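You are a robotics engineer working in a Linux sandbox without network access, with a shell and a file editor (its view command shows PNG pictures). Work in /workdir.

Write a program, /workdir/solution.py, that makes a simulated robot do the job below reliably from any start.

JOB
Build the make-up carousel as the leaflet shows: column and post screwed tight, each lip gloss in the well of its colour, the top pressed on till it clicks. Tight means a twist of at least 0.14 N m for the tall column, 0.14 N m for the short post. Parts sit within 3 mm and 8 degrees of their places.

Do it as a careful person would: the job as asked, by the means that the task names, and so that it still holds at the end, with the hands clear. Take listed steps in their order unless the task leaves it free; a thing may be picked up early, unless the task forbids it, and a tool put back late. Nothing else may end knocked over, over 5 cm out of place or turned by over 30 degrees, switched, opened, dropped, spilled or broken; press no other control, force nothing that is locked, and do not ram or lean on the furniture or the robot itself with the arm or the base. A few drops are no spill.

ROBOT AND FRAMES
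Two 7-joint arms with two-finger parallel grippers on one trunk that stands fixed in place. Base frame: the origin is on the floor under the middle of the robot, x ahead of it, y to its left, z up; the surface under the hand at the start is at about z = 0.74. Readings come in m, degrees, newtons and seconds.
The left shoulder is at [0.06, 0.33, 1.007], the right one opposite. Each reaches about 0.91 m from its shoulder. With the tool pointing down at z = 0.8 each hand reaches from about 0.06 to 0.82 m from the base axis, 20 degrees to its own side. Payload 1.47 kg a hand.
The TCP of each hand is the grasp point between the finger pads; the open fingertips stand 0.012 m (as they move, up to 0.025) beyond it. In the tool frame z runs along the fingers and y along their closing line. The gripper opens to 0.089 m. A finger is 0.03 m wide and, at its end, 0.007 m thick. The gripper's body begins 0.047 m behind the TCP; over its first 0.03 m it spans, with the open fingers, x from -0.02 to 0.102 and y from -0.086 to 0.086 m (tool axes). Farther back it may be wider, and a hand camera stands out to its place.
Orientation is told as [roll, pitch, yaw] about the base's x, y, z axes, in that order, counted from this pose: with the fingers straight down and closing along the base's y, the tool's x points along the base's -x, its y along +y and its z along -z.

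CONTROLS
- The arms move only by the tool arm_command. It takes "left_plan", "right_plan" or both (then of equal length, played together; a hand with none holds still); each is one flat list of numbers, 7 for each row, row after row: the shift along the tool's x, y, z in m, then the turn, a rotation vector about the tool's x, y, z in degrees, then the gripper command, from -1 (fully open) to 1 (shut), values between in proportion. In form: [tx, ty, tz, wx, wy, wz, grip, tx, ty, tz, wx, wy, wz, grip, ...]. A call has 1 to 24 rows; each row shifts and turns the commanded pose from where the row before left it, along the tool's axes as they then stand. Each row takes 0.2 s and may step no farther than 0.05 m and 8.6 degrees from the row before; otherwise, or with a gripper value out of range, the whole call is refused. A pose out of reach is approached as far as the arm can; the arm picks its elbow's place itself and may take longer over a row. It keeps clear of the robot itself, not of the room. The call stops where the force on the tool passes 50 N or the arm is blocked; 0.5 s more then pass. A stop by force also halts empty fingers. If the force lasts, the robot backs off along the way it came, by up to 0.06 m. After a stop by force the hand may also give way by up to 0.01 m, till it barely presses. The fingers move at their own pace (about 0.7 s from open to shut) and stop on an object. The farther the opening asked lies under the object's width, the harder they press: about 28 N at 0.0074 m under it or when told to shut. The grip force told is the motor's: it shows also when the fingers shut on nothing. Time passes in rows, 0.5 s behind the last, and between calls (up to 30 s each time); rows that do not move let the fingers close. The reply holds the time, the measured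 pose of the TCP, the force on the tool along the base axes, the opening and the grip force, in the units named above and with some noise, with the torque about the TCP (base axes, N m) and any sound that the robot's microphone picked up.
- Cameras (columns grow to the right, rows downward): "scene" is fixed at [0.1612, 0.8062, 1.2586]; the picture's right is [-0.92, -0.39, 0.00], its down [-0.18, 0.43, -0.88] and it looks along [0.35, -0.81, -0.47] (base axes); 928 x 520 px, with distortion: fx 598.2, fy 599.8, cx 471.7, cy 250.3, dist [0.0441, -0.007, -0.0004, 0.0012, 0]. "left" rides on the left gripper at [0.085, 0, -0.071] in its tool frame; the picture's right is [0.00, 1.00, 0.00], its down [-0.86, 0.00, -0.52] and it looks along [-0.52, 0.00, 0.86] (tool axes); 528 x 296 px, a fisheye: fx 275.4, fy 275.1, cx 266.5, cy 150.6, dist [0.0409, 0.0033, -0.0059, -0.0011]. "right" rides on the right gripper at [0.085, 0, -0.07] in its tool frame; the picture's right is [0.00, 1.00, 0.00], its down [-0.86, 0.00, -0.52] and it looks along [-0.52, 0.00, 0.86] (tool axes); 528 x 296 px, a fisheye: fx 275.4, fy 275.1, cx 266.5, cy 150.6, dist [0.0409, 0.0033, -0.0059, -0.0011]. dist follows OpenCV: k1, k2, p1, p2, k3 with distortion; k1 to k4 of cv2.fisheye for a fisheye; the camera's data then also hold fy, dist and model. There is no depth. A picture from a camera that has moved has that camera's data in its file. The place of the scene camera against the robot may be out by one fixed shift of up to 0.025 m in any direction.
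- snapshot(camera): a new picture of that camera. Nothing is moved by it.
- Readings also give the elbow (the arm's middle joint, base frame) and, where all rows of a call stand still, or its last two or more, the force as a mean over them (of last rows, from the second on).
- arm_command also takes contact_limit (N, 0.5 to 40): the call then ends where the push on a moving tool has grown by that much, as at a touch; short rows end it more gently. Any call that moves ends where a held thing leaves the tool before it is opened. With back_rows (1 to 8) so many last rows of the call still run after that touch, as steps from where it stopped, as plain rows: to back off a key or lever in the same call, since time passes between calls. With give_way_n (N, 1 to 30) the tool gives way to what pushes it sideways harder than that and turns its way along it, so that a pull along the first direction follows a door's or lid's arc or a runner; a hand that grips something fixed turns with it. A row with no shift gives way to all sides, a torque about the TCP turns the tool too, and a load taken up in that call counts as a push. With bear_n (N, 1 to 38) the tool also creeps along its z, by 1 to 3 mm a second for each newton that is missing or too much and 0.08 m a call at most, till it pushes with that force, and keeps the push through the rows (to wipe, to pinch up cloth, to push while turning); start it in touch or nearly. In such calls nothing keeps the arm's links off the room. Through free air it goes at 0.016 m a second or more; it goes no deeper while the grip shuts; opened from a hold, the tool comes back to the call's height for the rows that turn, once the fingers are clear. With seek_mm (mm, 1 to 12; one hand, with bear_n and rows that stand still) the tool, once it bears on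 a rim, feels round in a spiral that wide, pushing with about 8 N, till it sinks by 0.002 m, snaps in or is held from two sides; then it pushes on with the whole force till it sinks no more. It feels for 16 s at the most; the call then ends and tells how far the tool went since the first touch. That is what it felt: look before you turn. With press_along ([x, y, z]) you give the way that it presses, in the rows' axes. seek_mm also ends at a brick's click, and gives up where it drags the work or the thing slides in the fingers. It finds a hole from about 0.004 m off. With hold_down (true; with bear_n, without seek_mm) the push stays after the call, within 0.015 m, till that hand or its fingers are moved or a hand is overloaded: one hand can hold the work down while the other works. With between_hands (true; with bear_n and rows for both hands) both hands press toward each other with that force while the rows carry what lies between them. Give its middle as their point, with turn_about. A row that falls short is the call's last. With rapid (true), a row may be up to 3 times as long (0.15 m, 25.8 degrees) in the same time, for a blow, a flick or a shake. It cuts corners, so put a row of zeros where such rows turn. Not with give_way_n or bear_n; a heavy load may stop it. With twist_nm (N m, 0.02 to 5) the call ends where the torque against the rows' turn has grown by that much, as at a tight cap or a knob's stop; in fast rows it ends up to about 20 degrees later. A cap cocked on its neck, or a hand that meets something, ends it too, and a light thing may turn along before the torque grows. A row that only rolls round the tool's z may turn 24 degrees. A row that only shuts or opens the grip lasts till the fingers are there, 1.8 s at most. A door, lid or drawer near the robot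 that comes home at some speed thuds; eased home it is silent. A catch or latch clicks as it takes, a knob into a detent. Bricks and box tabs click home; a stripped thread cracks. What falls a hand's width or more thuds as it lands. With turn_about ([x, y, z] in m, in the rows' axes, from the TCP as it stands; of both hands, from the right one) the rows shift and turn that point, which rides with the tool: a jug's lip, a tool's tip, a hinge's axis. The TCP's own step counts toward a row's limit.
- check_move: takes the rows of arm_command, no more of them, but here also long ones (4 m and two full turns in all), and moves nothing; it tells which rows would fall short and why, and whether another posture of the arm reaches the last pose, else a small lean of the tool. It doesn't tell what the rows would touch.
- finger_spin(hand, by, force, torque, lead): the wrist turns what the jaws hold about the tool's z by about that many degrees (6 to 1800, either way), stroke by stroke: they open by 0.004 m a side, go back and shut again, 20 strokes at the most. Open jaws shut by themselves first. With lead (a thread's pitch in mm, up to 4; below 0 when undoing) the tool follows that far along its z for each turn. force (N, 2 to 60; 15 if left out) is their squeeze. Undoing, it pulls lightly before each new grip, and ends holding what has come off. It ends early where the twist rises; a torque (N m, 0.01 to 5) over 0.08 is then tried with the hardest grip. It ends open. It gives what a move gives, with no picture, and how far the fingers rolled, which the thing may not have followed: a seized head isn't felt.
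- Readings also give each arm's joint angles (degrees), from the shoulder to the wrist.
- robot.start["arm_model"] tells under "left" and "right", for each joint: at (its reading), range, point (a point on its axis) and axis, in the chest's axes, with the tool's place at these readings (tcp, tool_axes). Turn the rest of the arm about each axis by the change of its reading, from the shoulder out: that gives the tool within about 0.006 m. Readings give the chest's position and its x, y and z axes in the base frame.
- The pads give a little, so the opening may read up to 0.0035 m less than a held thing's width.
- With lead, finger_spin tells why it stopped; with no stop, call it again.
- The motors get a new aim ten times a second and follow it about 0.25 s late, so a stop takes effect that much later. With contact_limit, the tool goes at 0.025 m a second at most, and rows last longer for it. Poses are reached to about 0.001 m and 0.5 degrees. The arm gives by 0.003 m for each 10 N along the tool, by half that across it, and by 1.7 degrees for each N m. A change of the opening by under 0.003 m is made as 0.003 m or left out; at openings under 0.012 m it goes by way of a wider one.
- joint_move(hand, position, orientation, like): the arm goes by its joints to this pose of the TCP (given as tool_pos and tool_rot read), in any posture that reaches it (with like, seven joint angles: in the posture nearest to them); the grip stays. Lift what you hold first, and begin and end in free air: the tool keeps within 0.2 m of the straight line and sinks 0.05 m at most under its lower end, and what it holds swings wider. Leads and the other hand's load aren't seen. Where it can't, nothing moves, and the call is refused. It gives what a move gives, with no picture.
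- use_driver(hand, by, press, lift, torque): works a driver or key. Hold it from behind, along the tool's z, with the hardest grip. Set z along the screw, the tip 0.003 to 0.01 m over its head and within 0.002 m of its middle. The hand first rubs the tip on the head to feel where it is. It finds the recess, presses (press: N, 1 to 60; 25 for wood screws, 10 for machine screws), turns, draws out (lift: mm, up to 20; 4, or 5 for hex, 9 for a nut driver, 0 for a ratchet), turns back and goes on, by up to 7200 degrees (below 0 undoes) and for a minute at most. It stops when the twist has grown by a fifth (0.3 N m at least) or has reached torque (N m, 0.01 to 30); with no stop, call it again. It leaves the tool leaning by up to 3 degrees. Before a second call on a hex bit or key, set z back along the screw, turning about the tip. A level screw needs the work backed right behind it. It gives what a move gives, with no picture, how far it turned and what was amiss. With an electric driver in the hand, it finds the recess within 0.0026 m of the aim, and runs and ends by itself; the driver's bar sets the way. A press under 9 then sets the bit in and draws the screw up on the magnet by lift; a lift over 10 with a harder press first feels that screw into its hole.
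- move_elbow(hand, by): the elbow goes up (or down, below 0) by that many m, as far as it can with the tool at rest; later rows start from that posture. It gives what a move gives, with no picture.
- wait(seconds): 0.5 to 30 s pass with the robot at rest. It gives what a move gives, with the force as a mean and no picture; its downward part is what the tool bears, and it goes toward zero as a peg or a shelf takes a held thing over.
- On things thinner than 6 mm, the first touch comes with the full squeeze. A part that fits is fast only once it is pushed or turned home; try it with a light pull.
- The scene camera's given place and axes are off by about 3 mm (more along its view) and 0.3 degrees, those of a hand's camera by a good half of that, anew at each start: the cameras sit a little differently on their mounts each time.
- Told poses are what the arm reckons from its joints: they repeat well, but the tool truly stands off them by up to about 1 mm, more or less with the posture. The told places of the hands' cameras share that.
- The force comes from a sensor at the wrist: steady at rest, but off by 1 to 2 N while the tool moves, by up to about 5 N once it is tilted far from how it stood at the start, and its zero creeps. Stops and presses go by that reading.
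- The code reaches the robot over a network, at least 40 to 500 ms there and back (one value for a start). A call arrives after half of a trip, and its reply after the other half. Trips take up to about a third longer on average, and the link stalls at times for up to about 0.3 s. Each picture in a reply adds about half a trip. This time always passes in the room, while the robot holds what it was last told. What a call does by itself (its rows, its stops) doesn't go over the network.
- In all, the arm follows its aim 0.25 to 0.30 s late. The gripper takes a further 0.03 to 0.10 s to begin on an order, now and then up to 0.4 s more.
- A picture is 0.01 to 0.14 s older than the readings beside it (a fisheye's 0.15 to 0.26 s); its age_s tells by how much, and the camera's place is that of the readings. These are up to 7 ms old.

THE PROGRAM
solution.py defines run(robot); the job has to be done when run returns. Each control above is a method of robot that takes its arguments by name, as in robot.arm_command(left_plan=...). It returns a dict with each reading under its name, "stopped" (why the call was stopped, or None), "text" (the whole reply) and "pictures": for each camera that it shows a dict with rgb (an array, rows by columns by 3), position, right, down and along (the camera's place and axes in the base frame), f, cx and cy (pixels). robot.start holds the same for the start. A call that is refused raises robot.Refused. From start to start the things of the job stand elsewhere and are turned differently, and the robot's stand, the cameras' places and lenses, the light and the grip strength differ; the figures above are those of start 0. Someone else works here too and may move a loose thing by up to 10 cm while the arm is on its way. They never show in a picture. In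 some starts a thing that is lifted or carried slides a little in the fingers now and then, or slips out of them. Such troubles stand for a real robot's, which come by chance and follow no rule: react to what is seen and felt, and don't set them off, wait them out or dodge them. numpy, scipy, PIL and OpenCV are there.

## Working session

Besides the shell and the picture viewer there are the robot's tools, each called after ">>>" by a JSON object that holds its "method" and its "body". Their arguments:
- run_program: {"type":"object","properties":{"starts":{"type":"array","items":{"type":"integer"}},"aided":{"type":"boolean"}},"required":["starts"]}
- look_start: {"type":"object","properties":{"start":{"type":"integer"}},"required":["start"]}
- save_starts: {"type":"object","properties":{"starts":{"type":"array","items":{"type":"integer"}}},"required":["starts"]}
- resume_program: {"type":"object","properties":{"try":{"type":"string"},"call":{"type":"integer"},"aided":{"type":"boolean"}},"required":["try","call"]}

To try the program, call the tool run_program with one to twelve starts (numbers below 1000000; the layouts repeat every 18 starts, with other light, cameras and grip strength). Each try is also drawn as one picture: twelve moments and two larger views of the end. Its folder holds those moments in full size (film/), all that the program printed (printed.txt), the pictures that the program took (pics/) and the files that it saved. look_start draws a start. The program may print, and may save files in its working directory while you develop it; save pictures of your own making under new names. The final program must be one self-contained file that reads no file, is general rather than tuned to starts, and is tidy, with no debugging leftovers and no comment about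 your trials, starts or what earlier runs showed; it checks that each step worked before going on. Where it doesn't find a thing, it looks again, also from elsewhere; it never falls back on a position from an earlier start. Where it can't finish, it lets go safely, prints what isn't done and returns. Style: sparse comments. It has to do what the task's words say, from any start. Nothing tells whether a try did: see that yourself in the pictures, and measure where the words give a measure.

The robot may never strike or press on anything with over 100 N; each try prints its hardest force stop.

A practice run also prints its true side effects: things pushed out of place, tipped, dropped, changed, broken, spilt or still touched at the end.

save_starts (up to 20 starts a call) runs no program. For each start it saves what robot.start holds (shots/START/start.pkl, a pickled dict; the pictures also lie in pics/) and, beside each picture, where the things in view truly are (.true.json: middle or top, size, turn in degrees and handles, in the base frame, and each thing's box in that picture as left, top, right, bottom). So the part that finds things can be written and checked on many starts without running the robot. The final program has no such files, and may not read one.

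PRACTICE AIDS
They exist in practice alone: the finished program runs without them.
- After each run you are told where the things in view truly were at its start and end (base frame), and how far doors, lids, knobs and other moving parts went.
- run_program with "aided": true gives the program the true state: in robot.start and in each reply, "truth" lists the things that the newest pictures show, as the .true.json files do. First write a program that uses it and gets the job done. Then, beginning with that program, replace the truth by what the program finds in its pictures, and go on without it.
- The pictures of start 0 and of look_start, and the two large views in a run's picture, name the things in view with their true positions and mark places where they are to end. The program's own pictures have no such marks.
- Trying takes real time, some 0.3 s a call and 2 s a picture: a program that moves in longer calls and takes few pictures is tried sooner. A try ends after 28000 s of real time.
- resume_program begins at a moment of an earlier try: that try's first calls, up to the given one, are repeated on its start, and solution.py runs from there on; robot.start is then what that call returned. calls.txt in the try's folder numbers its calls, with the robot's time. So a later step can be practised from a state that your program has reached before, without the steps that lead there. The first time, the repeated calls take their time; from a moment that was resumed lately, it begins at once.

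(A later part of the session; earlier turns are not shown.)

```bash
cd /workdir; cat src/1_see.py src/2_find.py
```

```text
"""Builds the make-up carousel with two arms, guided by the hand cameras and by touch."""
import contextlib
import copy
import functools
import itertools
import re

import cv2
import numpy as np
from scipy import ndimage
from scipy.spatial.transform import Rotation

MM = 0.001
TABLE = 0.74
UP = np.array([0.0, 0.0, 1.0])
DOWN = np.diag([-1.0, 1.0, -1.0])


# ---------------------------------------------------------------- geometry

def pose(x=0.0, y=0.0, z=0.0, roll=0.0, pitch=0.0, yaw=0.0):
    T = np.eye(4)
    T[:3, :3] = Rotation.from_euler("xyz", [roll, pitch, yaw], degrees=True).as_matrix()
    T[:3, 3] = x, y, z
    return T


def moved(T, x=0.0, y=0.0, z=0.0):
    return pose(x, y, z) @ T


def turned(T, yaw):
    out = pose(yaw=yaw) @ T
    out[:3, 3] = T[:3, 3]
    return out


def twist(v):
    T = pose(*v[:3])
    T[:3, :3] = Rotation.from_rotvec(v[3:]).as_matrix()
    return T


def apply(T, points):
    return np.asarray(points) @ T[:3, :3].T + T[:3, 3]


def inv(T):
    return np.linalg.inv(T)


def norm(v):
    return np.linalg.norm(v, axis=-1)


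def wrap(angle, period=360.0):
    return (angle + period / 2) % period - period / 2


def bearing(v):
    return np.degrees(np.arctan2(v[1], v[0]))


def between(a, b):
    return np.degrees(np.arccos(np.clip(a @ b / (norm(a) * norm(b)), -1, 1)))


def ring_of(r, n=40):
    a = np.arange(n) * 2 * np.pi / n
    return r * np.stack([np.cos(a), np.sin(a)], 1)


def box_of(hx, hy):
    return np.array([[hx, hy], [-hx, hy], [-hx, -hy], [hx, -hy]], float)


def placed(outline, radius, yaw):
    return (outline + [radius, 0]) @ pose(yaw=yaw)[:2, :2].T


# ---------------------------------------------------------------- the parts

# Each channel is a mix of red, green and blue that is high on a face of that colour.
CHANNELS = {"light": (.33, .34, .33), "brass": (.6, .4, -1), "pink": (.8, -1, .2), "teal": (-1, .6, .4),
            "red": (1, -.5, -.5), "orange": (1, 0, -1), "brown": (1.4, -.4, -1), "purple": (.3, -1, .7)}
# Ranges of hue, saturation and value.
COLOURS = {"purple": (-115, -70, .28, 1, .1, 2), "pink": (-48, -10, .2, 1, .08, 2), "red": (-9, 9, .42, 1, .12, 2),
           "brown": (9, 27, .25, .62, .1, .45), "orange": (19, 31, .6, 1, .26, 2), "brass": (31, 56, .42, 1, .12, 2),
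           "teal": (-200, -160, .3, 1, .1, 2)}
GLOSSES = ("red", "orange", "brown", "purple")


class Shape:
    """Prisms and the edges that a camera can see of them, in mm over the middle of the base."""

    def __init__(self, period=None):
        self.period = period
        self.solids, self.hulls, self.edges = [], [], np.zeros((0, 14))

    def edge(self, a, b, left, right, colour, solid=-1):
        a, b = np.array(a) * MM, np.array(b) * MM
        n = max(1, round(norm(b - a) / 0.002))
        points = a + np.outer((np.arange(n) + 0.5) / n, b - a)
        rest = np.r_[(b - a) / norm(b - a), left, right, list(CHANNELS).index(colour), solid]
        self.edges = np.r_[self.edges, np.c_[points, np.tile(rest, (n, 1))]]

    def rim(self, outline, z, hole=False):
        """The border of a light face that looks up."""
        outline = outline[::-1] if hole else outline
        for a, b in zip(outline, np.roll(outline, -1, 0)):
            self.edge([*a, z], [*b, z], UP, 0 * UP, "light")
        return self

    def solid(self, outline, z0, z1, colour=None):
        corners = np.array([[*p, z] for z in (z0, z1) for p in outline]) * MM
        self.solids.append(corners)
        if colour:
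            ahead = np.roll(outline, -1, 0)
            sides = np.c_[(ahead - outline)[:, ::-1] * [1, -1], np.zeros(len(outline))]
            for a, b, side, before in zip(outline, ahead, sides, np.roll(sides, 1, 0)):
                self.edge([*a, z1], [*b, z1], UP, side, colour, len(self.hulls))
                self.edge([*a, z0], [*b, z0], side, -UP, colour, len(self.hulls))
                self.edge([*a, z0], [*a, z1], before, side, colour, len(self.hulls))
            self.hulls.append((corners, colour))
        return self

    def rods(self, colour, *steps):
        for r, z0, z1 in steps:
            self.solid(ring_of(r, 24 if r < 15 else 48), z0, z1, colour)
        return self

    @property
    def corners(self):
        return np.vstack(self.solids)

    def points(self):
        """Points all over the surface."""
        rims = [np.linspace(a, b, 6) for corners in self.solids for a, b in zip(*np.split(corners, 2))]
        return np.vstack([np.vstack(rims) * [k, k, 1] for k in (1, 0.7, 0.4)])

    @property
    def height(self):
        return self.corners[:, 2].max()

    @property
    def radius(self):
        return norm(self.corners[:, :2]).max()


SEAT_R, SLOT_R, WELL_R = 62.0, 64.0, 44.0
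HUB_H = 28.3


def deck(outer, rim_height):
    shape, outside, inside = Shape(90), ring_of(outer, 24), ring_of(outer - 3, 24)
    for k in range(24):
        shape.solid(np.array([outside[k - 1], outside[k], inside[k], inside[k - 1]]), 0, rim_height)
    shape.solid(ring_of(outer), 0, 3.6).solid(ring_of(13.3), 0, HUB_H)
    shape.rim(ring_of(outer, 120), rim_height).rim(ring_of(outer - 3, 120), rim_height, hole=True)
    return shape.rim(ring_of(13.3), HUB_H).rim(ring_of(8, 30), HUB_H, hole=True)


def large_deck():
    shape = deck(95, 18)
    for yaw in range(0, 360, 90):
        shape.solid(placed(ring_of(23.5, 16), SEAT_R, yaw + 45), 0, 12).solid(placed(box_of(28, 5), SLOT_R, yaw), 0, 14)
        shape.rim(placed(ring_of(23.5), SEAT_R, yaw + 45), 12)
        shape.rim(placed(ring_of(20.45), SEAT_R, yaw + 45), 12, hole=True)
        for side in (-3.6, 3.6):
            wall = placed(box_of(25, 1.53) + [0, side], SLOT_R, yaw)
            for a, b in (wall[:2], wall[2:]):
                shape.edge([*a, 14], [*b, 14], UP, 0 * UP, "light")
    return shape


def small_deck(colours=()):
    shape = deck(66.2, 11.7)
    for k, colour in enumerate(colours):
        shape.solid(placed(box_of(12.4, 12.4), WELL_R, 90 * k), 4.5, 17.1, colour)
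    return shape


SHAPES = {
    "foot": Shape().solid(ring_of(72), 0, 12).rim(ring_of(72, 100), 12)
                   .rods("brass", (12, 12, 16), (7.5, 16, 53.5), (3.7, 53.5, 65.7)),
    "ring": Shape().solid(ring_of(17), 0, 9).rim(ring_of(14.35), 9, hole=True).rim(ring_of(11.05), 9),
    "large deck": large_deck(),
    "small deck": small_deck(),
    "column": Shape().rods("brass", (12.2, 0, 65.5), (7.3, 65.5, 103), (3.7, 103, 115.2)),
    "post": Shape().rods("brass", (12.3, 0, 26.3), (8.6, 26.3, 55.8), (4.1, 55.8, 64.8)),
    "divider": Shape(180).solid(box_of(27.5, 1.5), 0, 44, "teal"),
    "pot": Shape().rods("pink", (20, 0, 46)).rim(ring_of(17), 46, hole=True),
    "top": Shape().solid(ring_of(12), 0, 12.5).rods("pink", (31, 12.5, 20)).rods("brass", (6.9, 14.7, 38))
                  .solid(ring_of(4), 38, 43).rim(ring_of(28, 60), 20, hole=True),
    **{colour: Shape(90).solid(box_of(8.7, 8.7), 0, 39, colour).solid(box_of(8.8, 8.8), 39, 62, "brass")
       for colour in GLOSSES},
}


# ---------------------------------------------------------------- the hand

def fingertip(opening):
    """How far the fingertips stand beyond the TCP."""
    return np.sqrt(0.055 ** 2 - (opening / 2 - 0.009) ** 2) - 0.0303


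def hand_boxes(opening):
    """Lower and upper corners of boxes round the hand in the tool frame; the first six are the fingers."""
    w, tip = opening / 2, fingertip(opening)
    boxes = []
    for half, y0, y1, z0, z1 in ((.015, w, w + .007, tip - .04, tip), (.009, w + .007, w + .013, tip - .04, tip - .011),
                                 (.015, w + .003, w + .036, -.085, tip - .04)):
        boxes += [((-half, y0, z0), (half, y1, z1)), ((-half, -y1, z0), (half, -y0, z1))]
    boxes += [((-.028, -.04, -.09), (.028, .04, -.05)), ((-.04, -.052, -.3), (.04, .052, -.09)),
              ((-.06, -.02, -.127), (-.03, .02, -.087)), ((.072, -.016, -.11), (.111, .016, -.068)),
              ((.03, -.012, -.14), (.08, .012, -.087)), ((-.11, -.11, -.3), (.11, .11, -.2))]
    return np.array(boxes)


def box_points(box, spacing):
    axes = [np.linspace(a, b, int(np.ceil((b - a) / spacing)) + 1) for a, b in box.T]
    points = np.stack(np.meshgrid(*axes), -1).reshape(-1, 3)
    return points[((points == box[0]) | (points == box[1])).any(1)]


@functools.cache
def hand_points(opening, spacing):
    return np.vstack([box_points(box, spacing) for box in hand_boxes(opening)])


# ---------------------------------------------------------------- pictures

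class Eye:
    """What is known of one hand camera: its colour balance and the error of its mount."""

    def __init__(self, picture, tool):
        self.tool = inv(camera_pose(picture)) @ tool
        self.table_colour = None
        self.mount = np.eye(4)


def camera_pose(picture):
    T = pose(*picture["position"])
    T[:3, :3] = Rotation.from_matrix(np.array([picture[key] for key in ("right", "down", "along")]).T).as_matrix()
    return T


class View:
    def __init__(self, picture, eye, opening):
        self.eye, self.rgb = eye, np.asarray(picture["rgb"], np.float32)
        self.h, self.w = self.rgb.shape[:2]
        self.f, self.centre = np.array([picture["f"], picture["fy"]]), np.array([picture["cx"], picture["cy"]])
        self.dist = np.r_[np.array(picture["dist"])[::-1], 1]
        self.told = camera_pose(picture)
        self.tool = self.told @ eye.tool
        self.cache = {}
        fingers = [self.cover(apply(self.tool, box_points(box, 1))) for box in hand_boxes(opening)[:6]]
        self.clear = 1 - cv2.dilate(np.max(fingers, 0), np.ones((7, 7) if opening > 0.06 else (2, 2), np.uint8))
        self.clear[:2] = self.clear[-2:] = self.clear[:, :2] = self.clear[:, -2:] = 0

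    @property
    def camera(self):
        return self.told @ self.eye.mount

    def without(self, parts, above=TABLE, colour=None):
        """This view with whatever of the parts stands higher than a level, or has a colour, blanked out."""
        view, blank = copy.copy(self), np.zeros_like(self.clear)
        for part in parts:
            for corners in [c for c, own in part.shape.hulls if own == colour] if colour else part.shape.solids:
                corners = apply(part.T, corners)
                if corners[:, 2].max() > above:
                    blank |= self.cover(np.maximum(corners, [-np.inf, -np.inf, above]))
        view.clear = self.clear * (1 - cv2.dilate(blank, np.ones((5, 5), np.uint8)))
        return view

    def project(self, points):
        camera = self.camera
        q = (points - camera[:3, 3]) @ camera[:3, :3]
        r = np.hypot(q[..., 0], q[..., 1]) + 1e-12
        angle = np.minimum(np.arctan2(r, q[..., 2]), 1.4)
        return q[..., :2] * (angle * np.polyval(self.dist, angle ** 2) / r)[..., None] * self.f + self.centre

    def cover(self, points):
        hull = cv2.convexHull(np.round(self.project(points) * 8).astype(np.int32))
        return cv2.fillConvexPoly(np.zeros((self.h, self.w), np.uint8), hull, 1, shift=3)

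    @staticmethod
    def sample(image, uv, border=cv2.BORDER_CONSTANT):
        uv = uv.astype(np.float32)
        if uv.ndim == 2:
            return View.sample(image, uv[None], border)[0] if len(uv) else np.zeros(0)
        return cv2.remap(image, uv[..., 0], uv[..., 1], cv2.INTER_LINEAR, borderMode=border)

    def table_pixels(self):
        x, y = np.meshgrid(np.arange(.45, .8, .01), np.arange(-.55, .5, .01))
        uv = self.project(np.stack([x, y, 0 * x + TABLE], -1))
        return self.sample(cv2.blur(self.rgb, (3, 3)), uv)[self.sample(self.clear, uv) > 0]

    def balanced(self, blur):
        return cv2.GaussianBlur(self.rgb, (0, 0), blur) * (0.425 / self.eye.table_colour).astype(np.float32)

    def shade(self):
        return np.log(self.balanced(0.8)[..., 1] + 0.05)

    def channels(self, blur):
        """All channels, one under the other."""
        if blur not in self.cache:
            mixed = self.balanced(blur) @ np.array(list(CHANNELS.values()), np.float32).T
            self.cache[blur] = np.ascontiguousarray(np.vstack(mixed.transpose(2, 0, 1)))
        return self.cache[blur]

    def mask(self, colour):
        if colour not in self.cache:
            image = self.balanced(0.8)
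            if colour == "table":
                mask = (np.ptp(image, axis=2) < 0.02 + 0.09 * image[..., 1]) & (abs(image[..., 1] - 0.38) < 0.2)
            else:
                h, s, v = cv2.split(cv2.cvtColor(image * np.float32([0.94, 1, 1.08]), cv2.COLOR_RGB2HSV))
                h = (h + 200) % 360 - 200
                h0, h1, s0, s1, v0, v1 = COLOURS[colour]
                mask = (h > h0) & (h <= h1) & (s >= s0) & (s <= s1) & (v > v0) & (v < v1)
            self.cache[colour] = mask.astype(np.float32)
        return self.cache[colour]

    def outline(self, shape, T):
        """The shape's visible edges: points, pixels, outward normals, channel offsets and pixels per metre."""
        E = shape.edges
        sight = apply(inv(T), self.camera[:3, 3]) - E[:, :3]
        side = ((E[:, 6:9] * sight).sum(1) > 0).astype(int) - ((E[:, 9:12] * sight).sum(1) > 0)
        E, side = E[side != 0], side[side != 0]
        points = apply(T, E[:, :3])
        uv = self.project(points)
        J = np.stack([self.project(points + 1e-4 * axis) - uv for axis in np.eye(3)], 2) / 1e-4
        along = np.einsum("nij,nj->ni", J, E[:, 3:6] @ T[:3, :3].T * side[:, None])
        normal = along[:, ::-1] * [-1, 1] / (norm(along)[:, None] + 1e-9)
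        keep = self.sample(self.clear, uv) > 0
        for k, (corners, colour) in enumerate(shape.hulls if len(shape.hulls) > 1 else ()):
            hides = [i for i, (other, c) in enumerate(shape.hulls)
                     if i != k and (c == colour or other[-1, 2] < corners[-1, 2])]
            keep &= ~(np.isin(E[:, 13], hides) & (self.sample(self.cover(apply(T, corners)), uv + 2 * normal) > 0))
        return points[keep], uv[keep], normal[keep], np.outer(E[keep, 12], [0, self.h]), J[keep]

    def edges_near(self, uv, normal, channel, reach):
        """How far along each normal the nearest edge lies, and how clear it is."""
        s = np.arange(-reach - 0.75, reach + 0.8, 0.25)
        line = (uv + channel)[:, None] + s[:, None] * normal[:, None]
        along = normal[:, None, ::-1] * [1, -1]
        profile = sum(self.sample(self.channels(0.6), line + k * along) for k in (-1, 0, 1)) / 3
        fall, s = profile[:, :-6] - profile[:, 6:], s[3:-3]
        peak = np.zeros_like(fall, bool)
        peak[:, 1:-1] = (fall[:, 1:-1] >= fall[:, :-2]) & (fall[:, 1:-1] >= fall[:, 2:])
        merit = np.where(peak, np.sqrt(np.maximum(fall, 0)) * np.exp(-0.4 * (s / reach) ** 2), 0)
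        i, rows = np.clip(merit.argmax(1), 1, len(s) - 2), np.arange(len(uv))
        a, b, c = fall[rows, i - 1], fall[rows, i], fall[rows, i + 1]
        offset = s[i] + 0.25 * np.clip((a - c) / (2 * (a - 2 * b + c) - 1e-9), -1, 1)
        return offset, np.clip((b - 0.015) / 0.03, 0, 1) * (merit[rows, i] > 0)


def sweep(shape, T, views, span, step, yaws=(0,)):
< truncated lines 361-467 >
...D.shape[1] - 1)


def disc(radius):
    n = int(np.ceil(radius / CELL))
    return (np.hypot(*np.mgrid[-n:n + 1, -n:n + 1]) * CELL <= radius + 1e-9).astype(np.uint8)


def footprint(points):
    hull = cv2.convexHull(np.round((points[:, 1::-1] - ORIGIN[::-1]) / CELL * 8).astype(np.int32))
    return cv2.fillConvexPoly(np.zeros(GRID.shape[:2], np.uint8), hull, 1, shift=3)


def distances(mask):
    """How far each cell is from the mask."""
    return ndimage.distance_transform_edt(mask == 0) * CELL


def cheapest(cost):
    return GRID[np.unravel_index(cost.argmin(), cost.shape)]


def sharpness(view, points):
    sight = view.camera[:3, 3] - points
    return np.maximum(sight[..., 2], 0) / norm(sight) ** 3


def plan_views(views, images, height):
    """Pictures laid out on a level plane, each with the weight of its cells."""
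    for view, image in zip(views, images):
        if ("plan", height) not in view.cache:
            points = np.dstack([GRID, np.full(GRID.shape[:2], TABLE + height)])
            view.cache["plan", height] = np.float32(view.project(points)), np.float32(sharpness(view, points))
        uv, weight = view.cache["plan", height]
        yield view.sample(image, uv), view.sample(view.clear, uv) * weight


def blend(views, images, height):
    layers = list(plan_views(views, images, height))
    return sum(image * weight for image, weight in layers) / (sum(weight for _, weight in layers) + 0.5)


def vote(views, colour, height):
    return blend(views, [view.mask(colour) for view in views], height)


def peaks(score, apart, least, most):
    found, score = [], score.copy()
    while len(found) < most and score.max() > least:
        found.append(cheapest(-score))
        score[norm(GRID - found[-1]) < apart] = -np.inf
    return found


def band(image, r0, r1):
    kernel = disc(r1).astype(np.float32)
    if r0:
        kernel -= np.pad(disc(r0), (len(kernel) - len(disc(r0))) // 2)
    return cv2.filter2D(np.float32(image), -1, kernel / kernel.sum())


def circles(views, r, height):
    """How well the edges in the pictures follow a circle round each cell."""
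    total, count = 0, 0.5
    for image, weight in plan_views(views, [view.shade() for view in views], height):
        slope, weight = np.tensordot([1, 1j], np.gradient(image), 1), cv2.erode(weight, disc(CELL))
        total, count = total + weight * slope ** 2 / (abs(slope) ** 2 + 0.001), count + weight
    n = int(r / CELL) + 4
    way = np.tensordot([1, 1j], np.mgrid[-n:n + 1, -n:n + 1], 1) * CELL
    rim = np.exp(-((abs(way) - r) / CELL) ** 2)
    kernel = np.exp(2j * np.angle(way)) * rim / rim.sum()
    return sum(cv2.filter2D(np.float32(f(total / count)), -1, np.float32(f(kernel))) for f in (np.real, np.imag))


def best_views(views, point, count=3):
    point = np.array(point)
    around = point + np.c_[ring_of(0.025, 8), np.zeros(8)]
    merit = [sharpness(view, point) * view.sample(view.clear, view.project(around)).mean() ** 2 for view in views]
    return [views[i] for i in np.argsort(merit)[::-1][:count] if merit[i] > 0.25 * max(merit)]


def candidates(kind, views, level=0.0):
    """Places where the colours or edges suggest a part of this kind, so high over the table."""
    if kind == "ring":
        grey = [view.shade() for view in views]
        lines = [np.minimum(abs(image - cv2.GaussianBlur(image, (0, 0), 2.5)), 0.08) / 0.08 for image in grey]
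        lines, bare = blend(views, lines, level + 0.008), vote(views, "table", level + 0.008)
        plain = (band(bare, 0.02, 0.03) > 0.6) & (band(bare, 0, 0.017) > 0.2) | (level > 0)
        return peaks(plain * (np.minimum(band(lines, 0, 0.011), band(lines, 0.011, 0.017)) - band(lines, 0.022, 0.03)),
                     0.02, 0.05, 14)
    if kind == "foot" or kind in DECKS:
        return peaks(circles(views, SHAPES[kind].radius - MM, level + SHAPES[kind].solids[0][-1, 2]), 0.04, 0.25, 4)
    colour, r = SHAPES[kind].hulls[0][1], min(SHAPES[kind].radius, 0.02)
    return peaks(band(vote(views, colour, level + 0.015), 0, r), 0.03, 0.15, 14 if colour in ("pink", "brass") else 6)


def postures(kind, fallen):
    """Resting poses about the part's middle, with the turns to try."""
    shape = SHAPES[kind]
    turns = range(0, shape.period, 10) if kind in GLOSSES + ("divider",) else (0,)
    if kind in ("column", "divider"):
        yield pose(z=PEG_H if kind == "column" else RACK_H), turns
    if fallen or kind not in ("column", "post"):
        yield pose(), turns
    if kind == "post" or (fallen and kind in ("column", "pot", "divider") + GLOSSES):
        rest = pose(0, shape.height / 2, shape.corners[:, 1].max(), roll=90)
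        yield rest, range(0, 360, 10)


def well_colours(T, views):
    """The small deck's pose with the red well on its x axis, and the wells' colours counted round from there."""
    angles = np.arange(0, 360, 3)
    walls = [np.c_[placed(np.vstack([box_of(11, 11), ring_of(11, 4)]), WELL_R, a), np.full(8, 16)] * MM for a in angles]
    walls = apply(T, np.array(walls))
    votes = {colour: sum(view.sample(view.mask(colour), view.project(walls)).mean(1) for view in views)
             for colour in GLOSSES}
    _, first, order = max((sum(votes[colour][(i + 30 * k) % 120] for k, colour in enumerate(order)), i, order)
                          for order in itertools.permutations(GLOSSES) if order[0] == "red" for i in range(120))
    return turned(T, angles[first]), order


def mouth(T, views):
    """Above zero where the upper end of a pot's pose looks open, below where it looks shut."""
    total = 0
    for view in views:
        if between(T[:3, 2], view.camera[:3, 3] - apply(T, UP * 0.046)) < 70:
            rim, inside = (view.project(apply(T, np.c_[ring_of(r, 24), np.full(24, 46)] * MM)) for r in (18.5, 12))
            contrast = abs(view.sample(view.shade(), rim) - view.sample(view.shade(), inside))
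            total += (np.minimum(contrast, 0.35) - 0.15) @ (view.sample(view.clear, rim) * view.sample(view.clear, inside))
    return total


def examine(kind, T, yaws, views, span=0.015, wells=None):
    """Fits one kind of part near a pose and scores the match."""
    part = Part(kind, T)
    centre, sigma = pose(*part.middle[:2], TABLE), (5, 5, 0, 0, 0, 10 if part.shape.period or not part.upright else 0)
    trials = [centre @ pose(yaw=yaw) @ inv(centre) @ T for yaw in yaws]
    if kind == "divider" and part.upright and len(yaws) == 1:
        trials = [T @ pose(roll=lean) for lean in range(-6, 7, 2)]
        sigma = (5, 5, 0, 1.5, 0, 2)
    trials = [sweep(part.shape, trial, views, span, 0.003 if len(yaws) > 1 else 0.0015) for trial in trials]
    if len(trials) > 1:
        trials = [fit(part.shape, trial, views, sigma, frame=trial if part.upright else None, reaches=(3, 2))
                  for trial in trials]
        trials = [max(trials, key=lambda trial: trial[1] * painted(part.shape, trial[0], views))[0]]
    T = trials[0]
    if kind == "small deck":
        T, part.wells = (T, wells) if wells else well_colours(T, views)
        part.shape = small_deck(part.wells)
    if kind in DECKS:
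        T = sweep(part.shape, T, views, 0.0015, 0.0015, np.arange(-45, 45, 1.5))
    part.T, part.score = fit(part.shape, T, views, sigma, frame=T if part.upright else None)
    if part.shape.hulls:
        part.score = np.sqrt(part.score * painted(part.shape, part.T, views))
    return part


def detect(kind, views, known, fallen=False):
    """Parts of this kind that aren't among the known ones, the likeliest first."""
    taken = np.zeros(GRID.shape[:2], np.uint8)
    for part in known:
        taken |= footprint(part.corners)
    found = []
    for x, y in candidates(kind, views):
        near = best_views(views, (x, y, TABLE + 0.02))
        if near and not taken[cells((x, y))]:
            found += [examine(kind, pose(x, y, TABLE) @ rest, yaws, near) for rest, yaws in postures(kind, fallen)]
    distinct = []
    for part in sorted(found, key=lambda part: -part.score):
        if not taken[cells(part.middle)] and all(norm((part.middle - other.middle)[:2]) > 0.03 for other in distinct):
            distinct.append(part)
    return distinct


def tumbled(shape, views, table):
    """Rough poses, at any height and tilt, in which a shape best covers its colours in the views."""
    random, count, middle = np.random.default_rng(0), 400, UP * shape.height / 2
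    edges = random.choice(shape.edges[shape.edges[:, 13] >= 0], 60, replace=False)
    marks, colours = 0.93 * (edges[:, :3] - middle), np.array(list(CHANNELS))[edges[:, 12].astype(int)]
    glows = [{colour: (cv2.GaussianBlur(view.mask(colour), (0, 0), 1.2) - 0.5) * view.clear for colour in colours}
             for view in views]

    def merit(turn, place):
        points = marks @ turn.as_matrix().transpose(0, 2, 1) + place[:, None]
        total = np.zeros(count)
        for view, glow in zip(views, glows):
            uv = view.project(points)
            spread = uv - uv.mean(1, keepdims=True)
            area = np.sqrt(abs(np.linalg.det(spread.transpose(0, 2, 1) @ spread)))
            total += area * sum(view.sample(glow[colour], uv[:, colours == colour]).sum(1) for colour in glow)
        return np.where(points[..., 2].min(1) > TABLE - 0.002, total, -np.inf)

    levels = TABLE + np.arange(0.004, 0.17, 0.006)
    votes = np.array([sum(view.sample(glow[shape.hulls[0][1]], view.project(np.dstack([GRID[::2, ::2], np.full((160, 320), z)])))
                          for view, glow in zip(views, glows)) for z in levels])
    votes = np.kron(ndimage.uniform_filter(votes, 3), np.ones((1, 2, 2))) * table.top * (table.fixed < 0.03)
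    for xy in peaks(votes.max(0), 0.04, 0.25, 3):
        turn = Rotation.random(count, random)
        place = np.r_[xy, levels[votes[(slice(None), *cells(xy))].argmax()]] + random.normal(0, 0.012, (count, 3))
        score = merit(turn, place)
        for size in 0.96 ** np.arange(70):
            new_turn = Rotation.from_rotvec(random.normal(0, 0.4 * size, (count, 3))) * turn
            new_place = place + random.normal(0, 0.007 * size, (count, 3))
            score = np.r_[score, merit(new_turn, new_place)]
            keep = np.arange(count) + count * (score[count:] > score[:count])
            keep = keep[np.argsort(-score[keep])]
            keep[-count // 20:] = keep[:count // 20]
            turn, place, score = Rotation.concatenate([turn, new_turn])[keep], np.r_[place, new_place][keep], score[keep]
        for k in range(0, count // 2, count // 16):
            yield twist(np.r_[place[k], turn[k].as_rotvec()]) @ pose(*-middle)


def perched(kind, views):
    """Rough poses of a pale, flat part that rests on something."""
    for level in (0.006, 0.014, 0.025, 0.045):
        for x, y in candidates(kind, views, level)[:8 if kind == "ring" else 2]:
            T = examine(kind, pose(x, y, TABLE + level), (0,), best_views(views, (x, y, TABLE + level)) or views).T
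            yield from (T @ pose(roll=roll, pitch=pitch) for roll, pitch in [(0, 0), *ring_of(12, 6)])


def detect_askew(kind, views, known, table):
    """The best match for a part that has come to rest on or against something, if there is one."""
    shape, wells, found = SHAPES[kind], None, []
    if kind in ("ring", "foot") + DECKS:
        views = [view.without([part for part in known if part.kind == kind]) for view in views]
        rough = perched(kind, views)
    else:
        views = [view.without(known, colour=shape.hulls[0][1]) for view in views]
        rough = tumbled(shape, views, table)
    for T in rough:
        part = Part(kind, T)
        near = best_views(views, part.middle)
        if len(near) > 1:
            if kind == "small deck":
                T, part.wells = well_colours(T, near)
                part.shape = small_deck(part.wells)
            part.T, share = fit(part.shape, T, near, (6, 6, 8, 10, 10, 10), pose(*part.middle), (8, 5, 3, 2, 1.5, 1.5))
            part.score = (np.sqrt(share * painted(part.shape, part.T, near)) if part.shape.hulls else share) - 0.05
            if part.corners[:, 2].min() > TABLE - 0.003:
                found.append(part)
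    return sorted(found, key=lambda part: -part.score)[:1]


def rack_guess(views):
    """Rough poses of the four dividers, which stand side by side."""
    teal = np.min([vote(views, "teal", height) for height in (0.03, 0.04)], 0)
    labels, count = ndimage.label(cv2.morphologyEx(np.uint8(teal > 0.4), cv2.MORPH_CLOSE, disc(0.02)))
    if not count:
        return []
    points = GRID[labels == np.bincount(labels.ravel())[1:].argmax() + 1]
    rack = Shape()
    for k in range(4):
        rack.solid(box_of(27.5, 1.5) + [0, 36 * k - 54], 0, 44, "teal")
    axis = np.linalg.svd(points - points.mean(0), full_matrices=False)[2][0]
    T = pose(*points.mean(0), TABLE + RACK_H, yaw=bearing(axis) + 90)
    near = best_views(views, T[:3, 3], 4)
    T = fit(rack, sweep(rack, T, near, 0.03, 0.003, range(-20, 21, 2)), near, (3, 3, 0, 0, 0, 3))[0]
    return [Part("divider", T @ pose(y=(36 * k - 54) * MM), painted(rack, T, near)) for k in range(4)]


class Table:
    """The table's extent and the height of whatever stands on it besides the parts."""

    def __init__(self, views, parts):
        layers = list(plan_views(views, [view.mask("table") for view in views], 0.0))
        best = np.max([weight for _, weight in layers], 0)
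        bare = np.max([mask * (weight > 0.3 * best) for mask, weight in layers], 0) > 0.6
        mostly = vote(views, "table", 0.0) > 0.6
        labels, _ = ndimage.label(cv2.morphologyEx(np.uint8(mostly), cv2.MORPH_OPEN, disc(0.015)))
        self.top = footprint(np.vstack([GRID[labels == np.bincount(labels.ravel())[1:].argmax() + 1],
                                        *(part.corners[:, :2] for part in parts)]))
        fixed = np.uint8(~bare) * self.top
        for part in parts:
            if part.kind not in ("divider", "column"):
                fixed *= 1 - cv2.dilate(footprint(part.corners), disc(0.012))
        fixed = cv2.morphologyEx(cv2.morphologyEx(fixed, cv2.MORPH_OPEN, disc(0.005)), cv2.MORPH_CLOSE, disc(0.01))
        labels, count = ndimage.label(fixed)
        low, tall = np.zeros_like(fixed), np.zeros_like(fixed)
        for blob in (footprint(GRID[labels == k + 1]) for k in range(count) if (labels == k + 1).sum() > 240):
            holder = any(blob[cells(part.middle)] for part in parts if part.kind in ("divider", "column"))
            (low if holder else tall)[blob > 0] = 1
        tall[int(GRID.shape[0] * 0.9):] = 1
        self.fixed = np.float32(np.maximum(0.022 * low, tall * np.clip(1.7 * distances(1 - tall) - 0.02, 0.022, 0.25)))

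    def heights(self, parts):
        heights = self.fixed.copy()
        for part in parts:
            for corners in part.shape.solids:
                corners = apply(part.T, corners)
                heights = np.maximum(heights, footprint(corners) * np.float32(corners[:, 2].max() - TABLE))
        return heights
```

```bash
cd /workdir; sed -n 358,424p src/1_see.py; sed -n 1,48p src/2_find.py
```

```text
def sweep(shape, T, views, span, step, yaws=(0,)):
    """The best match among all level shifts and the given turns of a pose."""
    ticks = np.arange(-round(span / step), round(span / step) + 1) * step
    shifts = np.array(list(itertools.product(ticks, ticks)))
    best = (-np.inf, T)
    for yaw in yaws:
        trial, score, count = turned(T, yaw), np.zeros(len(shifts)), 10
        for view in views:
            _, uv, normal, channel, J = view.outline(shape, trial)
            if len(uv):
                gap = float(np.clip(np.round(0.7 * step * np.median(norm(J[:, 0]))), 1, 3))
                image = view.channels(0.7 * gap)
                at = uv + channel + np.einsum("nij,kj->kni", J[:, :, :2], shifts)
                fall = view.sample(image, at - gap * normal) - view.sample(image, at + gap * normal)
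                score += np.tanh(fall / 0.08).sum(1)
                count += len(uv)
        if score.max() / count > best[0]:
            best = (score.max() / count, moved(trial, *shifts[score.argmax()]))
    return best[1]


def fit(shape, T, views, sigma, frame=None, reaches=(3, 2, 1.5, 1.5), eye=None):
    """Refines a pose on the edges and tells the share of them that match.

    sigma: how far it may be out, in mm and degrees along and about the axes of frame.
    eye: a camera whose mount is refined as well."""
    frame = pose(*T[:3, 3]) if frame is None else frame
    sigma = np.r_[sigma, [2, 2, 2, .2, .2, .2] if eye else np.zeros(6)] * np.tile([MM] * 3 + [np.pi / 180] * 3, 2)
    prior, total, start, share = 1 / (sigma + 1e-7) ** 2, np.zeros(12), T, 0.0
    mount = eye.mount if eye else None
    for reach in reaches:
        rows, offsets, weights = [], [], []
        for view in views:
            points, uv, normal, channel, J = view.outline(shape, T)
            if len(uv):
                offset, weight = view.edges_near(uv, normal, channel, reach)
                g = np.einsum("ni,nij->nj", normal, J)
                blocks = [np.c_[g @ F[:3, :3], np.cross(points - F[:3, 3], g) @ F[:3, :3]] for F in (frame, view.camera)]
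                rows.append(np.c_[blocks[0], -blocks[1]])
                offsets.append(offset)
                weights.append(weight)
        if sum(map(len, rows)) < 12:
            return T, 0.0
        A, offset, weight = np.vstack(rows), np.concatenate(offsets), np.concatenate(weights)
        step = np.zeros(12)
        for k in range(8):
            robust = 2 * weight / (1 + ((offset - A @ step) / (reach * (1 if k < 2 else 0.3))) ** 2)
            step = np.linalg.solve(A.T @ (A * robust[:, None]) + np.diag(prior), A.T @ (robust * offset) - prior * total)
        total += step
        T = frame @ twist(total[:6]) @ inv(frame) @ start
        if eye:
            eye.mount = mount @ twist(total[6:])
        share = np.mean(weight * (abs(offset - A @ step) < 0.8))
    return T, share


def painted(shape, T, views):
    """The share of the shape's picture that has the colour it should."""
    good = count = 0
    for view in views:
        covers = [(view.cover(apply(T, corners)), colour) for corners, colour in shape.hulls]
        whole = cv2.erode(np.max([cover for cover, _ in covers], 0), np.ones((3, 3), np.uint8)) * view.clear
        good += (whole * np.max([cover * view.mask(colour) for cover, colour in covers], 0)).sum()
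        count += whole.sum()
    return good / max(count, 1)


# ---------------------------------------------------------------- finding things on the table

CELL = 0.0025
ORIGIN = np.array([0.22, -0.80])
GRID = ORIGIN + CELL * np.stack(np.meshgrid(np.arange(320), np.arange(640), indexing="ij"), -1)
BARE = np.zeros(GRID.shape[:2], np.float32)
DECKS = ("large deck", "small deck")
PEG_H, RACK_H = 0.008, 0.006
# The least score at which a part counts as seen.
SURE = {"large deck": 0.22, "small deck": 0.25, "foot": 0.3, "ring": 0.35, "column": 0.33, "post": 0.42, "top": 0.45,
        "pot": 0.35, "divider": 0.42, **dict.fromkeys(GLOSSES, 0.3)}


class Part:
    def __init__(self, kind, T, score=1.0):
        self.kind, self.T, self.score, self.shape = kind, T, score, SHAPES[kind]
        self.on = self.wells = None

    @property
    def middle(self):
        return apply(self.T, [0, 0, self.shape.height / 2])

    @property
    def sure(self):
        return self.score > SURE[self.kind]

    @property
    def upright(self):
        return self.T[2, 2] > 0.8

    @property
    def corners(self):
        return apply(self.T, self.shape.corners)

    def __str__(self):
        return f"{self.kind} lip gloss" if self.kind in GLOSSES else self.kind


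def cells(xy):
    index = np.round((np.asarray(xy)[..., :2] - ORIGIN) / CELL).astype(int)
    return np.clip(index[..., 0], 0, GRID.shape[0] - 1), np.clip(index[..., 1], 0, GRID.shape[1] - 1)


def disc(radius):
    n = int(np.ceil(radius / CELL))
    return (np.hypot(*np.mgrid[-n:n + 1, -n:n + 1]) * CELL <= radius + 1e-9).astype(np.uint8)
```

```bash
cd /workdir; cat src/3_arm.py src/4_bench.py
```

```text
# ---------------------------------------------------------------- the arms

class Trouble(Exception):
    """Something went wrong that a new attempt may mend."""


def tool_at(x, y, z, yaw, lean=0.0):
    """A tool pose; lean tips the wrist toward the camera's side."""
    return pose(x, y, z, pitch=-lean, yaw=yaw) @ pose(pitch=180)


def tilt_of(T):
    """The level rotation vector that takes straight down to the tool's axis."""
    axis = np.cross(-UP, T[:3, 2])
    return axis / (norm(axis) + 1e-12) * np.radians(between(-UP, T[:3, 2]))


def difference(a, b):
    """The shift and the rotation vector from pose a to pose b, in the base frame."""
    return np.r_[b[:3, 3] - a[:3, 3], Rotation.from_matrix(b[:3, :3] @ a[:3, :3].T).as_rotvec()]


def nearest(poses, T):
    return int(np.argmin([norm(difference(other, T) * [1, 1, 1, .05, .05, .05]) for other in poses]))


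def changed(T, change):
    out = twist(change) @ pose(*-T[:3, 3]) @ T
    return moved(out, *T[:3, 3])


def jaws(opening):
    return float(np.clip((0.0448 - opening) / 0.0455, -1, 1))


class Arm:
    def __init__(self, robot, name):
        self.robot, self.name, self.side = robot, name, 1 if name == "left" else -1
        self.shoulder = np.array([0.06, 0.33 * self.side, 1.007])
        self.grip, self.width = -1.0, 0.0
        self.held = self.hold = None
        self.note(robot.start)
        self.aim, self.eye = self.tool, Eye(robot.start["pictures"][name], self.tool)

    def note(self, reply):
        read = lambda key: np.array(reply[f"{self.name}_{key}"])
        self.tool = pose(*read("tool_pos"), *read("tool_rot")) @ pose(pitch=180)
        self.opening, self.force, self.joints = float(read("opening")), read("wrist_force"), read("joint angles")
        self.reply = reply
        self.stopped = reply.get("stopped") or ("out of reach" if "out of reach" in reply["text"] else None)

    @property
    def gripping(self):
        return self.opening > self.width - 0.002

    def outline(self):
        """Points all over the hand and its load."""
        if self.held:
            return np.vstack([hand_points(round(self.opening, 3), 0.015), apply(self.hold, self.held.shape.points)])
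        return np.vstack([hand_points(round(self.opening, 3), 0.015), hand_points(0.089, 0.015)])

    def wrist(self, T):
        """For a pose: the arm's stretch, the last joint's turn from its stop, and roughly the wrist's bend."""
        back = apply(inv(T), self.shoulder) + [0, 0, 0.2467]
        line = np.array([-back[2], norm(back[:2]) - 0.076])
        forearm = np.arccos(np.clip((line @ line + 0.35 ** 2 - 0.297 ** 2) / (0.7 * norm(line)), -1, 1))
        return norm(line), self.side * bearing(back) % 360, bearing(line) - np.degrees(forearm)

    def spin(self, T):
        """The tool's turn about the vertical, unwrapped to lie within the last joint's range."""
        yaw = bearing(-Rotation.from_rotvec(-tilt_of(T)).apply(T[:3, 0]))
        rough = bearing(T[:3, 3] - self.shoulder) + self.side * self.wrist(T)[1]
        return rough + wrap(yaw - rough)

    def rows(self, poses):
        rows = []
        for a, b in zip([self.aim] + poses, poses):
            step = inv(a) @ b
            rows += [*step[:3, 3], *Rotation.from_matrix(step[:3, :3]).as_rotvec(degrees=True), self.grip]
        return {f"{self.name}_plan": [float(value) for value in rows]}

    def play(self, poses, rest=0, **options):
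        """Goes through the poses, one a row, and tells whether it got to the last."""
        poses = list(poses) or [self.aim]
        poses += poses[-1:] * rest
        for chunk in np.array_split(np.arange(len(poses)), -(-len(poses) // 24)):
            chunk = [poses[i] for i in chunk]
            self.note(self.robot.arm_command(**self.rows(chunk), **options))
            if self.stopped and "on the row's line" in self.stopped:
                way = [changed(a, difference(a, b) * k / 20) for a, b in zip([self.aim] + chunk, chunk) for k in range(21)]
                self.aim = way[nearest(way, self.tool)]
            else:
                self.aim = self.tool if self.stopped or "bear_n" in options else chunk[-1]
            if self.held and (not self.gripping or "left the tool" in self.reply["text"]):
                trace("slip", None, None, None, f"{self.opening} {self.width} {self.stopped} {vec(self.tool)}")
                self.width = np.inf
                raise Trouble(f"the {self.held} slipped out of the fingers")
            if self.stopped:
                return False
        return True

    def line(self, goal, step=0.02, **options):
        change = difference(self.aim, goal)
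        count = int(max(norm(change[:3]) / step, np.degrees(norm(change[3:])) / 6)) + 1
        return self.play([changed(self.aim, change * (k + 1) / count) for k in range(count)], **options)

    def swing(self, goal):
        """Goes by the joints into the posture with the elbow up and the shoulder leaning forward."""
        angles = Rotation.from_matrix(goal[:3, :3] @ DOWN).as_euler("xyz", degrees=True)
        like = [-bearing(goal[:3, 3] - self.shoulder) - 15 * self.side, 20, 15 * self.side, 100, 0, 70,
                self.wrist(goal)[1] - 180]
        try:
            self.note(self.robot.joint_move(hand=self.name, position=goal[:3, 3].tolist(), orientation=angles.tolist(),
                                            like=[float(angle) for angle in like]))
            self.aim = self.tool if self.stopped else goal
        except self.robot.Refused:
            pass

    def settle(self, goal, within=0.0004):
        """Brings the held part's base to its place for this pose, making up for the joints' sticking."""
        self.line(goal, 0.005)
        for _ in range(5):
            miss = (goal @ self.hold - self.tool @ self.hold)[:3, 3]
            if norm(miss[:2]) < within and abs(miss[2]) < 0.0015:
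                break
            aim = moved(self.aim, *0.7 * miss)
            self.play([moved(aim, z=0.003), aim])

    def lower(self, z, step, limit):
        """Goes straight down till the TCP is at z, and tells whether it got there without a touch."""
        return self.line(moved(self.aim, z=z - self.tool[2, 3]), step, contact_limit=limit)

    def set_opening(self, opening):
        self.grip = jaws(opening) if opening else 1.0
        self.play([])

    def look(self):
        picture = self.robot.snapshot(camera=self.name)["pictures"][self.name]
        view = View(picture, self.eye, self.opening)
        self.tool = view.tool
        return view


# ---------------------------------------------------------------- looking and moving about

COUNTS = {"large deck": 1, "foot": 1, "small deck": 1, "column": 1, "top": 1, "pot": 4,
          **dict.fromkeys(GLOSSES, 1), "post": 1, "ring": 2, "divider": 4}
LOOKOUTS = {"left": ((.40, .08, 0), (.60, .04, -10), (.62, .34, 12), (.40, .36, 25)),
            "right": ((.40, -.42, -35), (.62, -.42, -22), (.62, -.16, 0), (.40, -.14, 0))}
STRETCH = 0.632


def rise(poses, points, heights):
    """How far each pose would have to go up for the points to clear the heights."""
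    poses = np.array(poses)
    points = points @ poses[:, :3, :3].transpose(0, 2, 1) + poses[:, None, :3, 3]
    return (heights[cells(points)] + TABLE - points[..., 2]).max(1)


class Bench:
    def __init__(self, robot):
        self.robot, self.arms = robot, [Arm(robot, "left"), Arm(robot, "right")]
        self.parts, self.doubted, self.maps = [], [], {}
        self.table = self.active = self.site = None

    def every(self, *kinds):
        return [part for part in self.parts if part.kind in kinds]

    def one(self, kind):
        return self.every(kind)[0]

    def heights(self, margin, *without):
        if self.table is None:
            return BARE
        parts = [part for part in self.parts if part not in without + tuple(arm.held for arm in self.arms)]
        state = b"".join(part.T.tobytes() for part in parts)
        if self.maps.get(margin, [None])[0] != state:
            self.maps[margin] = state, cv2.dilate(self.table.heights(parts), disc(margin))
        return self.maps[margin][1]

    def update(self, part, T):
        """Gives a part a new pose and takes along what stands on it."""
        for other in self.parts:
            if other.on is part:
                self.update(other, T @ inv(part.T) @ other.T)
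        part.T = T

    def route(self, arm, goal):
        """A way to the goal that keeps the hand and its load just clear of all things."""
        start, s = arm.aim, np.linspace(0, 1, 121)[:, None]
        ends = [np.r_[T[:3, 3], arm.spin(T), tilt_of(T)] for T in (start, goal)]
        way = ends[0] * (1 - s) + ends[1] * s
        make = lambda row: changed(tool_at(*row[:4]), np.r_[0, 0, 0, row[4:]])
        heights = np.maximum(self.heights(0.015) + 0.02 * bool(arm.held), 0.055 * (norm((goal - start)[:2, 3]) > 0.08))
        floor = way[:, 2] + rise([make(row) for row in way], arm.outline(), heights) + 0.015
        effort = lambda d: np.maximum(norm(d[..., :3] * [1, 1, 1.5]) / 0.032, (abs(d[..., 3]) + np.degrees(norm(d[..., 4:]))) / 8)
        way[:, 2] = np.maximum(way[:, 2], (floor - 0.025 * effort(ends[1] - ends[0]) * abs(s - s.T)).max(1))
        way = np.vstack([ends[0], way, ends[1]])
        spent = np.r_[0, np.cumsum(effort(np.diff(way, axis=0)) + 1e-9)]
        calls = int(spent[-1] / 19) + 1
        count = int(spent[-1] / calls) + 3
        pace = np.cumsum(np.tile(np.minimum(1, np.minimum(np.arange(count), np.arange(count)[::-1]) / 2 + 0.5), calls))
        way = np.array([np.interp(pace / pace[-1] * spent[-1], spent, column) for column in way.T]).T
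        return [[make(row) for row in leg] for leg in np.split(way, calls)]

    def travel(self, arm, goal):
        for other in self.arms:
            if other is not arm and norm((other.aim - self.parking(other))[:3, 3]) > 0.01:
                self.drive(other, self.parking(other))
        self.active = arm
        if not arm.held and abs(arm.joints[2]) > 65 and norm((goal - arm.aim)[:3, 3]) > 0.08:
            self.unwind(arm)
        self.drive(arm, goal)

    def unwind(self, arm):
        """Gets the arm out of a posture in which its shoulder would run into a stop."""
        high = tool_at(0.5, 0.4 * arm.side, 1.1, 135 * arm.side)
        if not all(arm.play(leg) for leg in self.route(arm, high)):
            arm.line(moved(arm.aim, z=max(0, high[2, 3] - arm.aim[2, 3])))
        arm.swing(high)
        trace("unwind", None, None, None, f"{arm.name} {arm.joints}")

    @staticmethod
    def parking(arm):
        return tool_at(0.42, 0.66 * arm.side, 1.05, 110 * arm.side)

    def drive(self, arm, goal):
        for _ in range(3):
            legs = self.route(arm, goal)
            if all(arm.play(leg, rest=2 * (leg is legs[-1])) for leg in legs):
                if norm(difference(arm.tool, goal) * [1, 1, .5, .08, .08, .08]) < 0.0018:
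                    return
                arm.aim = arm.tool
                if norm(difference(arm.tool, goal)) < 0.02 and arm.line(goal, rest=2):
                    return
            else:
                trace("blocked", None, None, None, f"{arm.stopped} {vec(arm.tool)} {vec(goal)}")
                way = sum(legs, [])
                back = way[nearest(way, arm.tool)::-1][:10]
                if arm.line(back[0]):
                    arm.play(back)
                self.unwind(arm)
        raise Trouble(f"the {arm.name} arm didn't get there")

    def hover(self, arm, T):
        """Goes to a pose, or as near over it as there is room."""
        self.travel(arm, moved(T, z=max(0, rise([T], arm.outline(), self.heights(0.015))[0] + 0.02)))

    def look_from(self, arm, T):
        arm.grip = -1.0
        self.hover(arm, T)
        return arm.look()

    def overview(self, shift=0.0):
        views = []
        for arm in self.arms:
            for x, y, yaw in LOOKOUTS[arm.name]:
                views.append(self.look_from(arm, tool_at(x - shift, y + shift * arm.side, 0.98, yaw + 800 * shift * arm.side)))
            if arm.eye.table_colour is None:
                arm.eye.table_colour = np.median(np.vstack([view.table_pixels() for view in views[-4:]]), 0)
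        return views

    def nearest_arm(self, point):
        return min(self.arms, key=lambda arm: norm(point[:2] - arm.shoulder[:2]))

    def look_around(self, point):
        arm = self.nearest_arm(point)
        out = (point - arm.shoulder)[:2]
        x, y = arm.shoulder[:2] + out * np.clip(norm(out), 0.35, 0.62) / norm(out)
        for turn in (60, 180, 300):
            yield self.look_from(arm, tool_at(x, y, TABLE + 0.17, bearing(out) + arm.side * turn))

    def spot(self, part, views):
        """The best match for a part in these views, wherever and however it rests."""
        others = [other for other in self.parts if other is not part and other not in self.doubted]
        if part.on:
            found = [examine(part.kind, moved(part.T, *xy - part.T[:2, 3]), (0,), views)
                     for xy in candidates(part.kind, views, part.T[2, 3] - TABLE)]
        else:
            found = detect(part.kind, [view.without(others) for view in views], others, fallen=True)[:1]
            if not (found and found[0].score > 0.7):
                found += detect_askew(part.kind, views, others, self.table)
        trace("spot", None, None, None, f"{part} {[(round(float(p.score), 2), vec(p.T)) for p in found[:3]]}")
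        return [seen for seen in found if seen.sure]

    def adopt(self, part, found):
        """Takes over the best of the matches; a mounted part moves with all that is under it."""
        seen, bottom = max(found, key=lambda seen: seen.score), part
        while bottom.on:
            bottom = bottom.on
        self.update(bottom, moved(bottom.T, *(seen.T - part.T)[:3, 3]))
        self.update(part, seen.T)
        part.shape, part.wells = seen.shape, seen.wells

    def review(self, point, views):
        """Brings the poses of the parts round a point up to date."""
        for part in self.parts:
            loose = not part.on and not any(other.on is part for other in self.parts)
            if (loose or part.kind in DECKS) and part not in self.doubted and norm((part.middle - point)[:2]) < 0.13:
                seen = self.measure(part, *views)
                if seen or loose:
                    self.adopt(part, [seen] if seen else self.spot(part, views) or [part])

    def search(self, part):
        """Looks for a part round its last place, then all over the table."""
        views = list(self.look_around(part.middle))
        self.review(part.middle, views)
        found = self.spot(part, views)
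        for shift in (0.0, 0.05):
            if not any(seen.score > SURE[part.kind] + 0.15 - 3 * shift for seen in found):
                afar = self.spot(part, self.overview(shift))
                if afar:
                    found += self.spot(part, list(self.look_around(max(afar, key=lambda seen: seen.score).middle)))
        if not found:
            raise Trouble(f"the {part} is nowhere to be seen")
        self.adopt(part, found)

    def doubt(self, part):
        self.doubted.append(part)
        return Trouble(f"the {part} isn't where it should be")

    def survey(self):
        for arm in self.arms:
            arm.line(moved(arm.aim, z=max(0, 1.05 - arm.aim[2, 3])))
            arm.swing(self.parking(arm))
        views = []
        for shift in (0.0, 0.05):
            views += self.overview(shift)
            found, missing = [], []
            for kind, count in COUNTS.items():
                seen = rack_guess(views) if kind == "divider" else detect(kind, views, found)
                seen = [part for part in seen[:count] if part.sure]
                found += seen
                missing += [kind] * (count - len(seen))
            if not missing:
                break
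        self.parts, self.table = found, Table(views, found)
        return missing

    def unhidden(self, view, part):
        """The view without whatever may hide the part."""
        return view.without([other for other in self.parts if other is not part and other is not part.on], part.middle[2])

    def measure(self, part, *views):
        """The part as the views show it, if it stands about where it should."""
        views = [self.unhidden(view, part) for view in views]
        yaws = range(-12, 13, 4) if part.kind in GLOSSES or not part.upright else (0,)
        seen = examine(part.kind, part.T, yaws, views, 0.012, part.wells)
        over = seen.T @ pose(z=part.shape.height, roll=180)
        if part.kind == "pot" and mouth(over, views) > mouth(seen.T, views) + 1:
            seen.T = over
        trace("sight", views[0], seen.shape, seen.T, f"{part} {seen.score:.2f} {dif(part.T, seen.T)}")
        return seen if seen.score > 0.8 * SURE[part.kind] else None

    def sight(self, part, *views):
        seen = self.measure(part, *views)
        if not seen:
            raise self.doubt(part)
        self.adopt(part, [seen])

    def calibrate(self, arm, deck):
        """Finds the camera's true place on the hand by turning it over a deck."""
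        poses = [tool_at(*deck.T[:2, 3], TABLE + 0.085, bearing(deck.middle - arm.shoulder) + arm.side * turn)
                 for turn in (50, 170, 290)]
        views = [self.unhidden(self.look_from(arm, T), deck) for T in poses]
        seen = [examine(deck.kind, deck.T, (0,), [view], wells=deck.wells) for view in views]
        if any(not part.sure or norm(part.middle - seen[0].middle) > 0.012 for part in seen):
            raise self.doubt(deck)
        middle = np.mean([part.middle for part in seen], 0)
        error = np.mean([(part.middle - middle) @ view.camera[:3, :3] for view, part in zip(views, seen)], 0)
        arm.eye.mount = arm.eye.mount @ pose(*-error)
        deck.T, share = fit(deck.shape, moved(seen[-1].T, *middle - seen[-1].middle), views, (3, 3, .3, .15, .15, 3),
                            reaches=(5, 3, 2, 1.5, 1.5), eye=arm.eye)
        trace("cal", views[0], deck.shape, deck.T, f"{arm.name} {share:.2f} {vec(arm.eye.mount)}")
```

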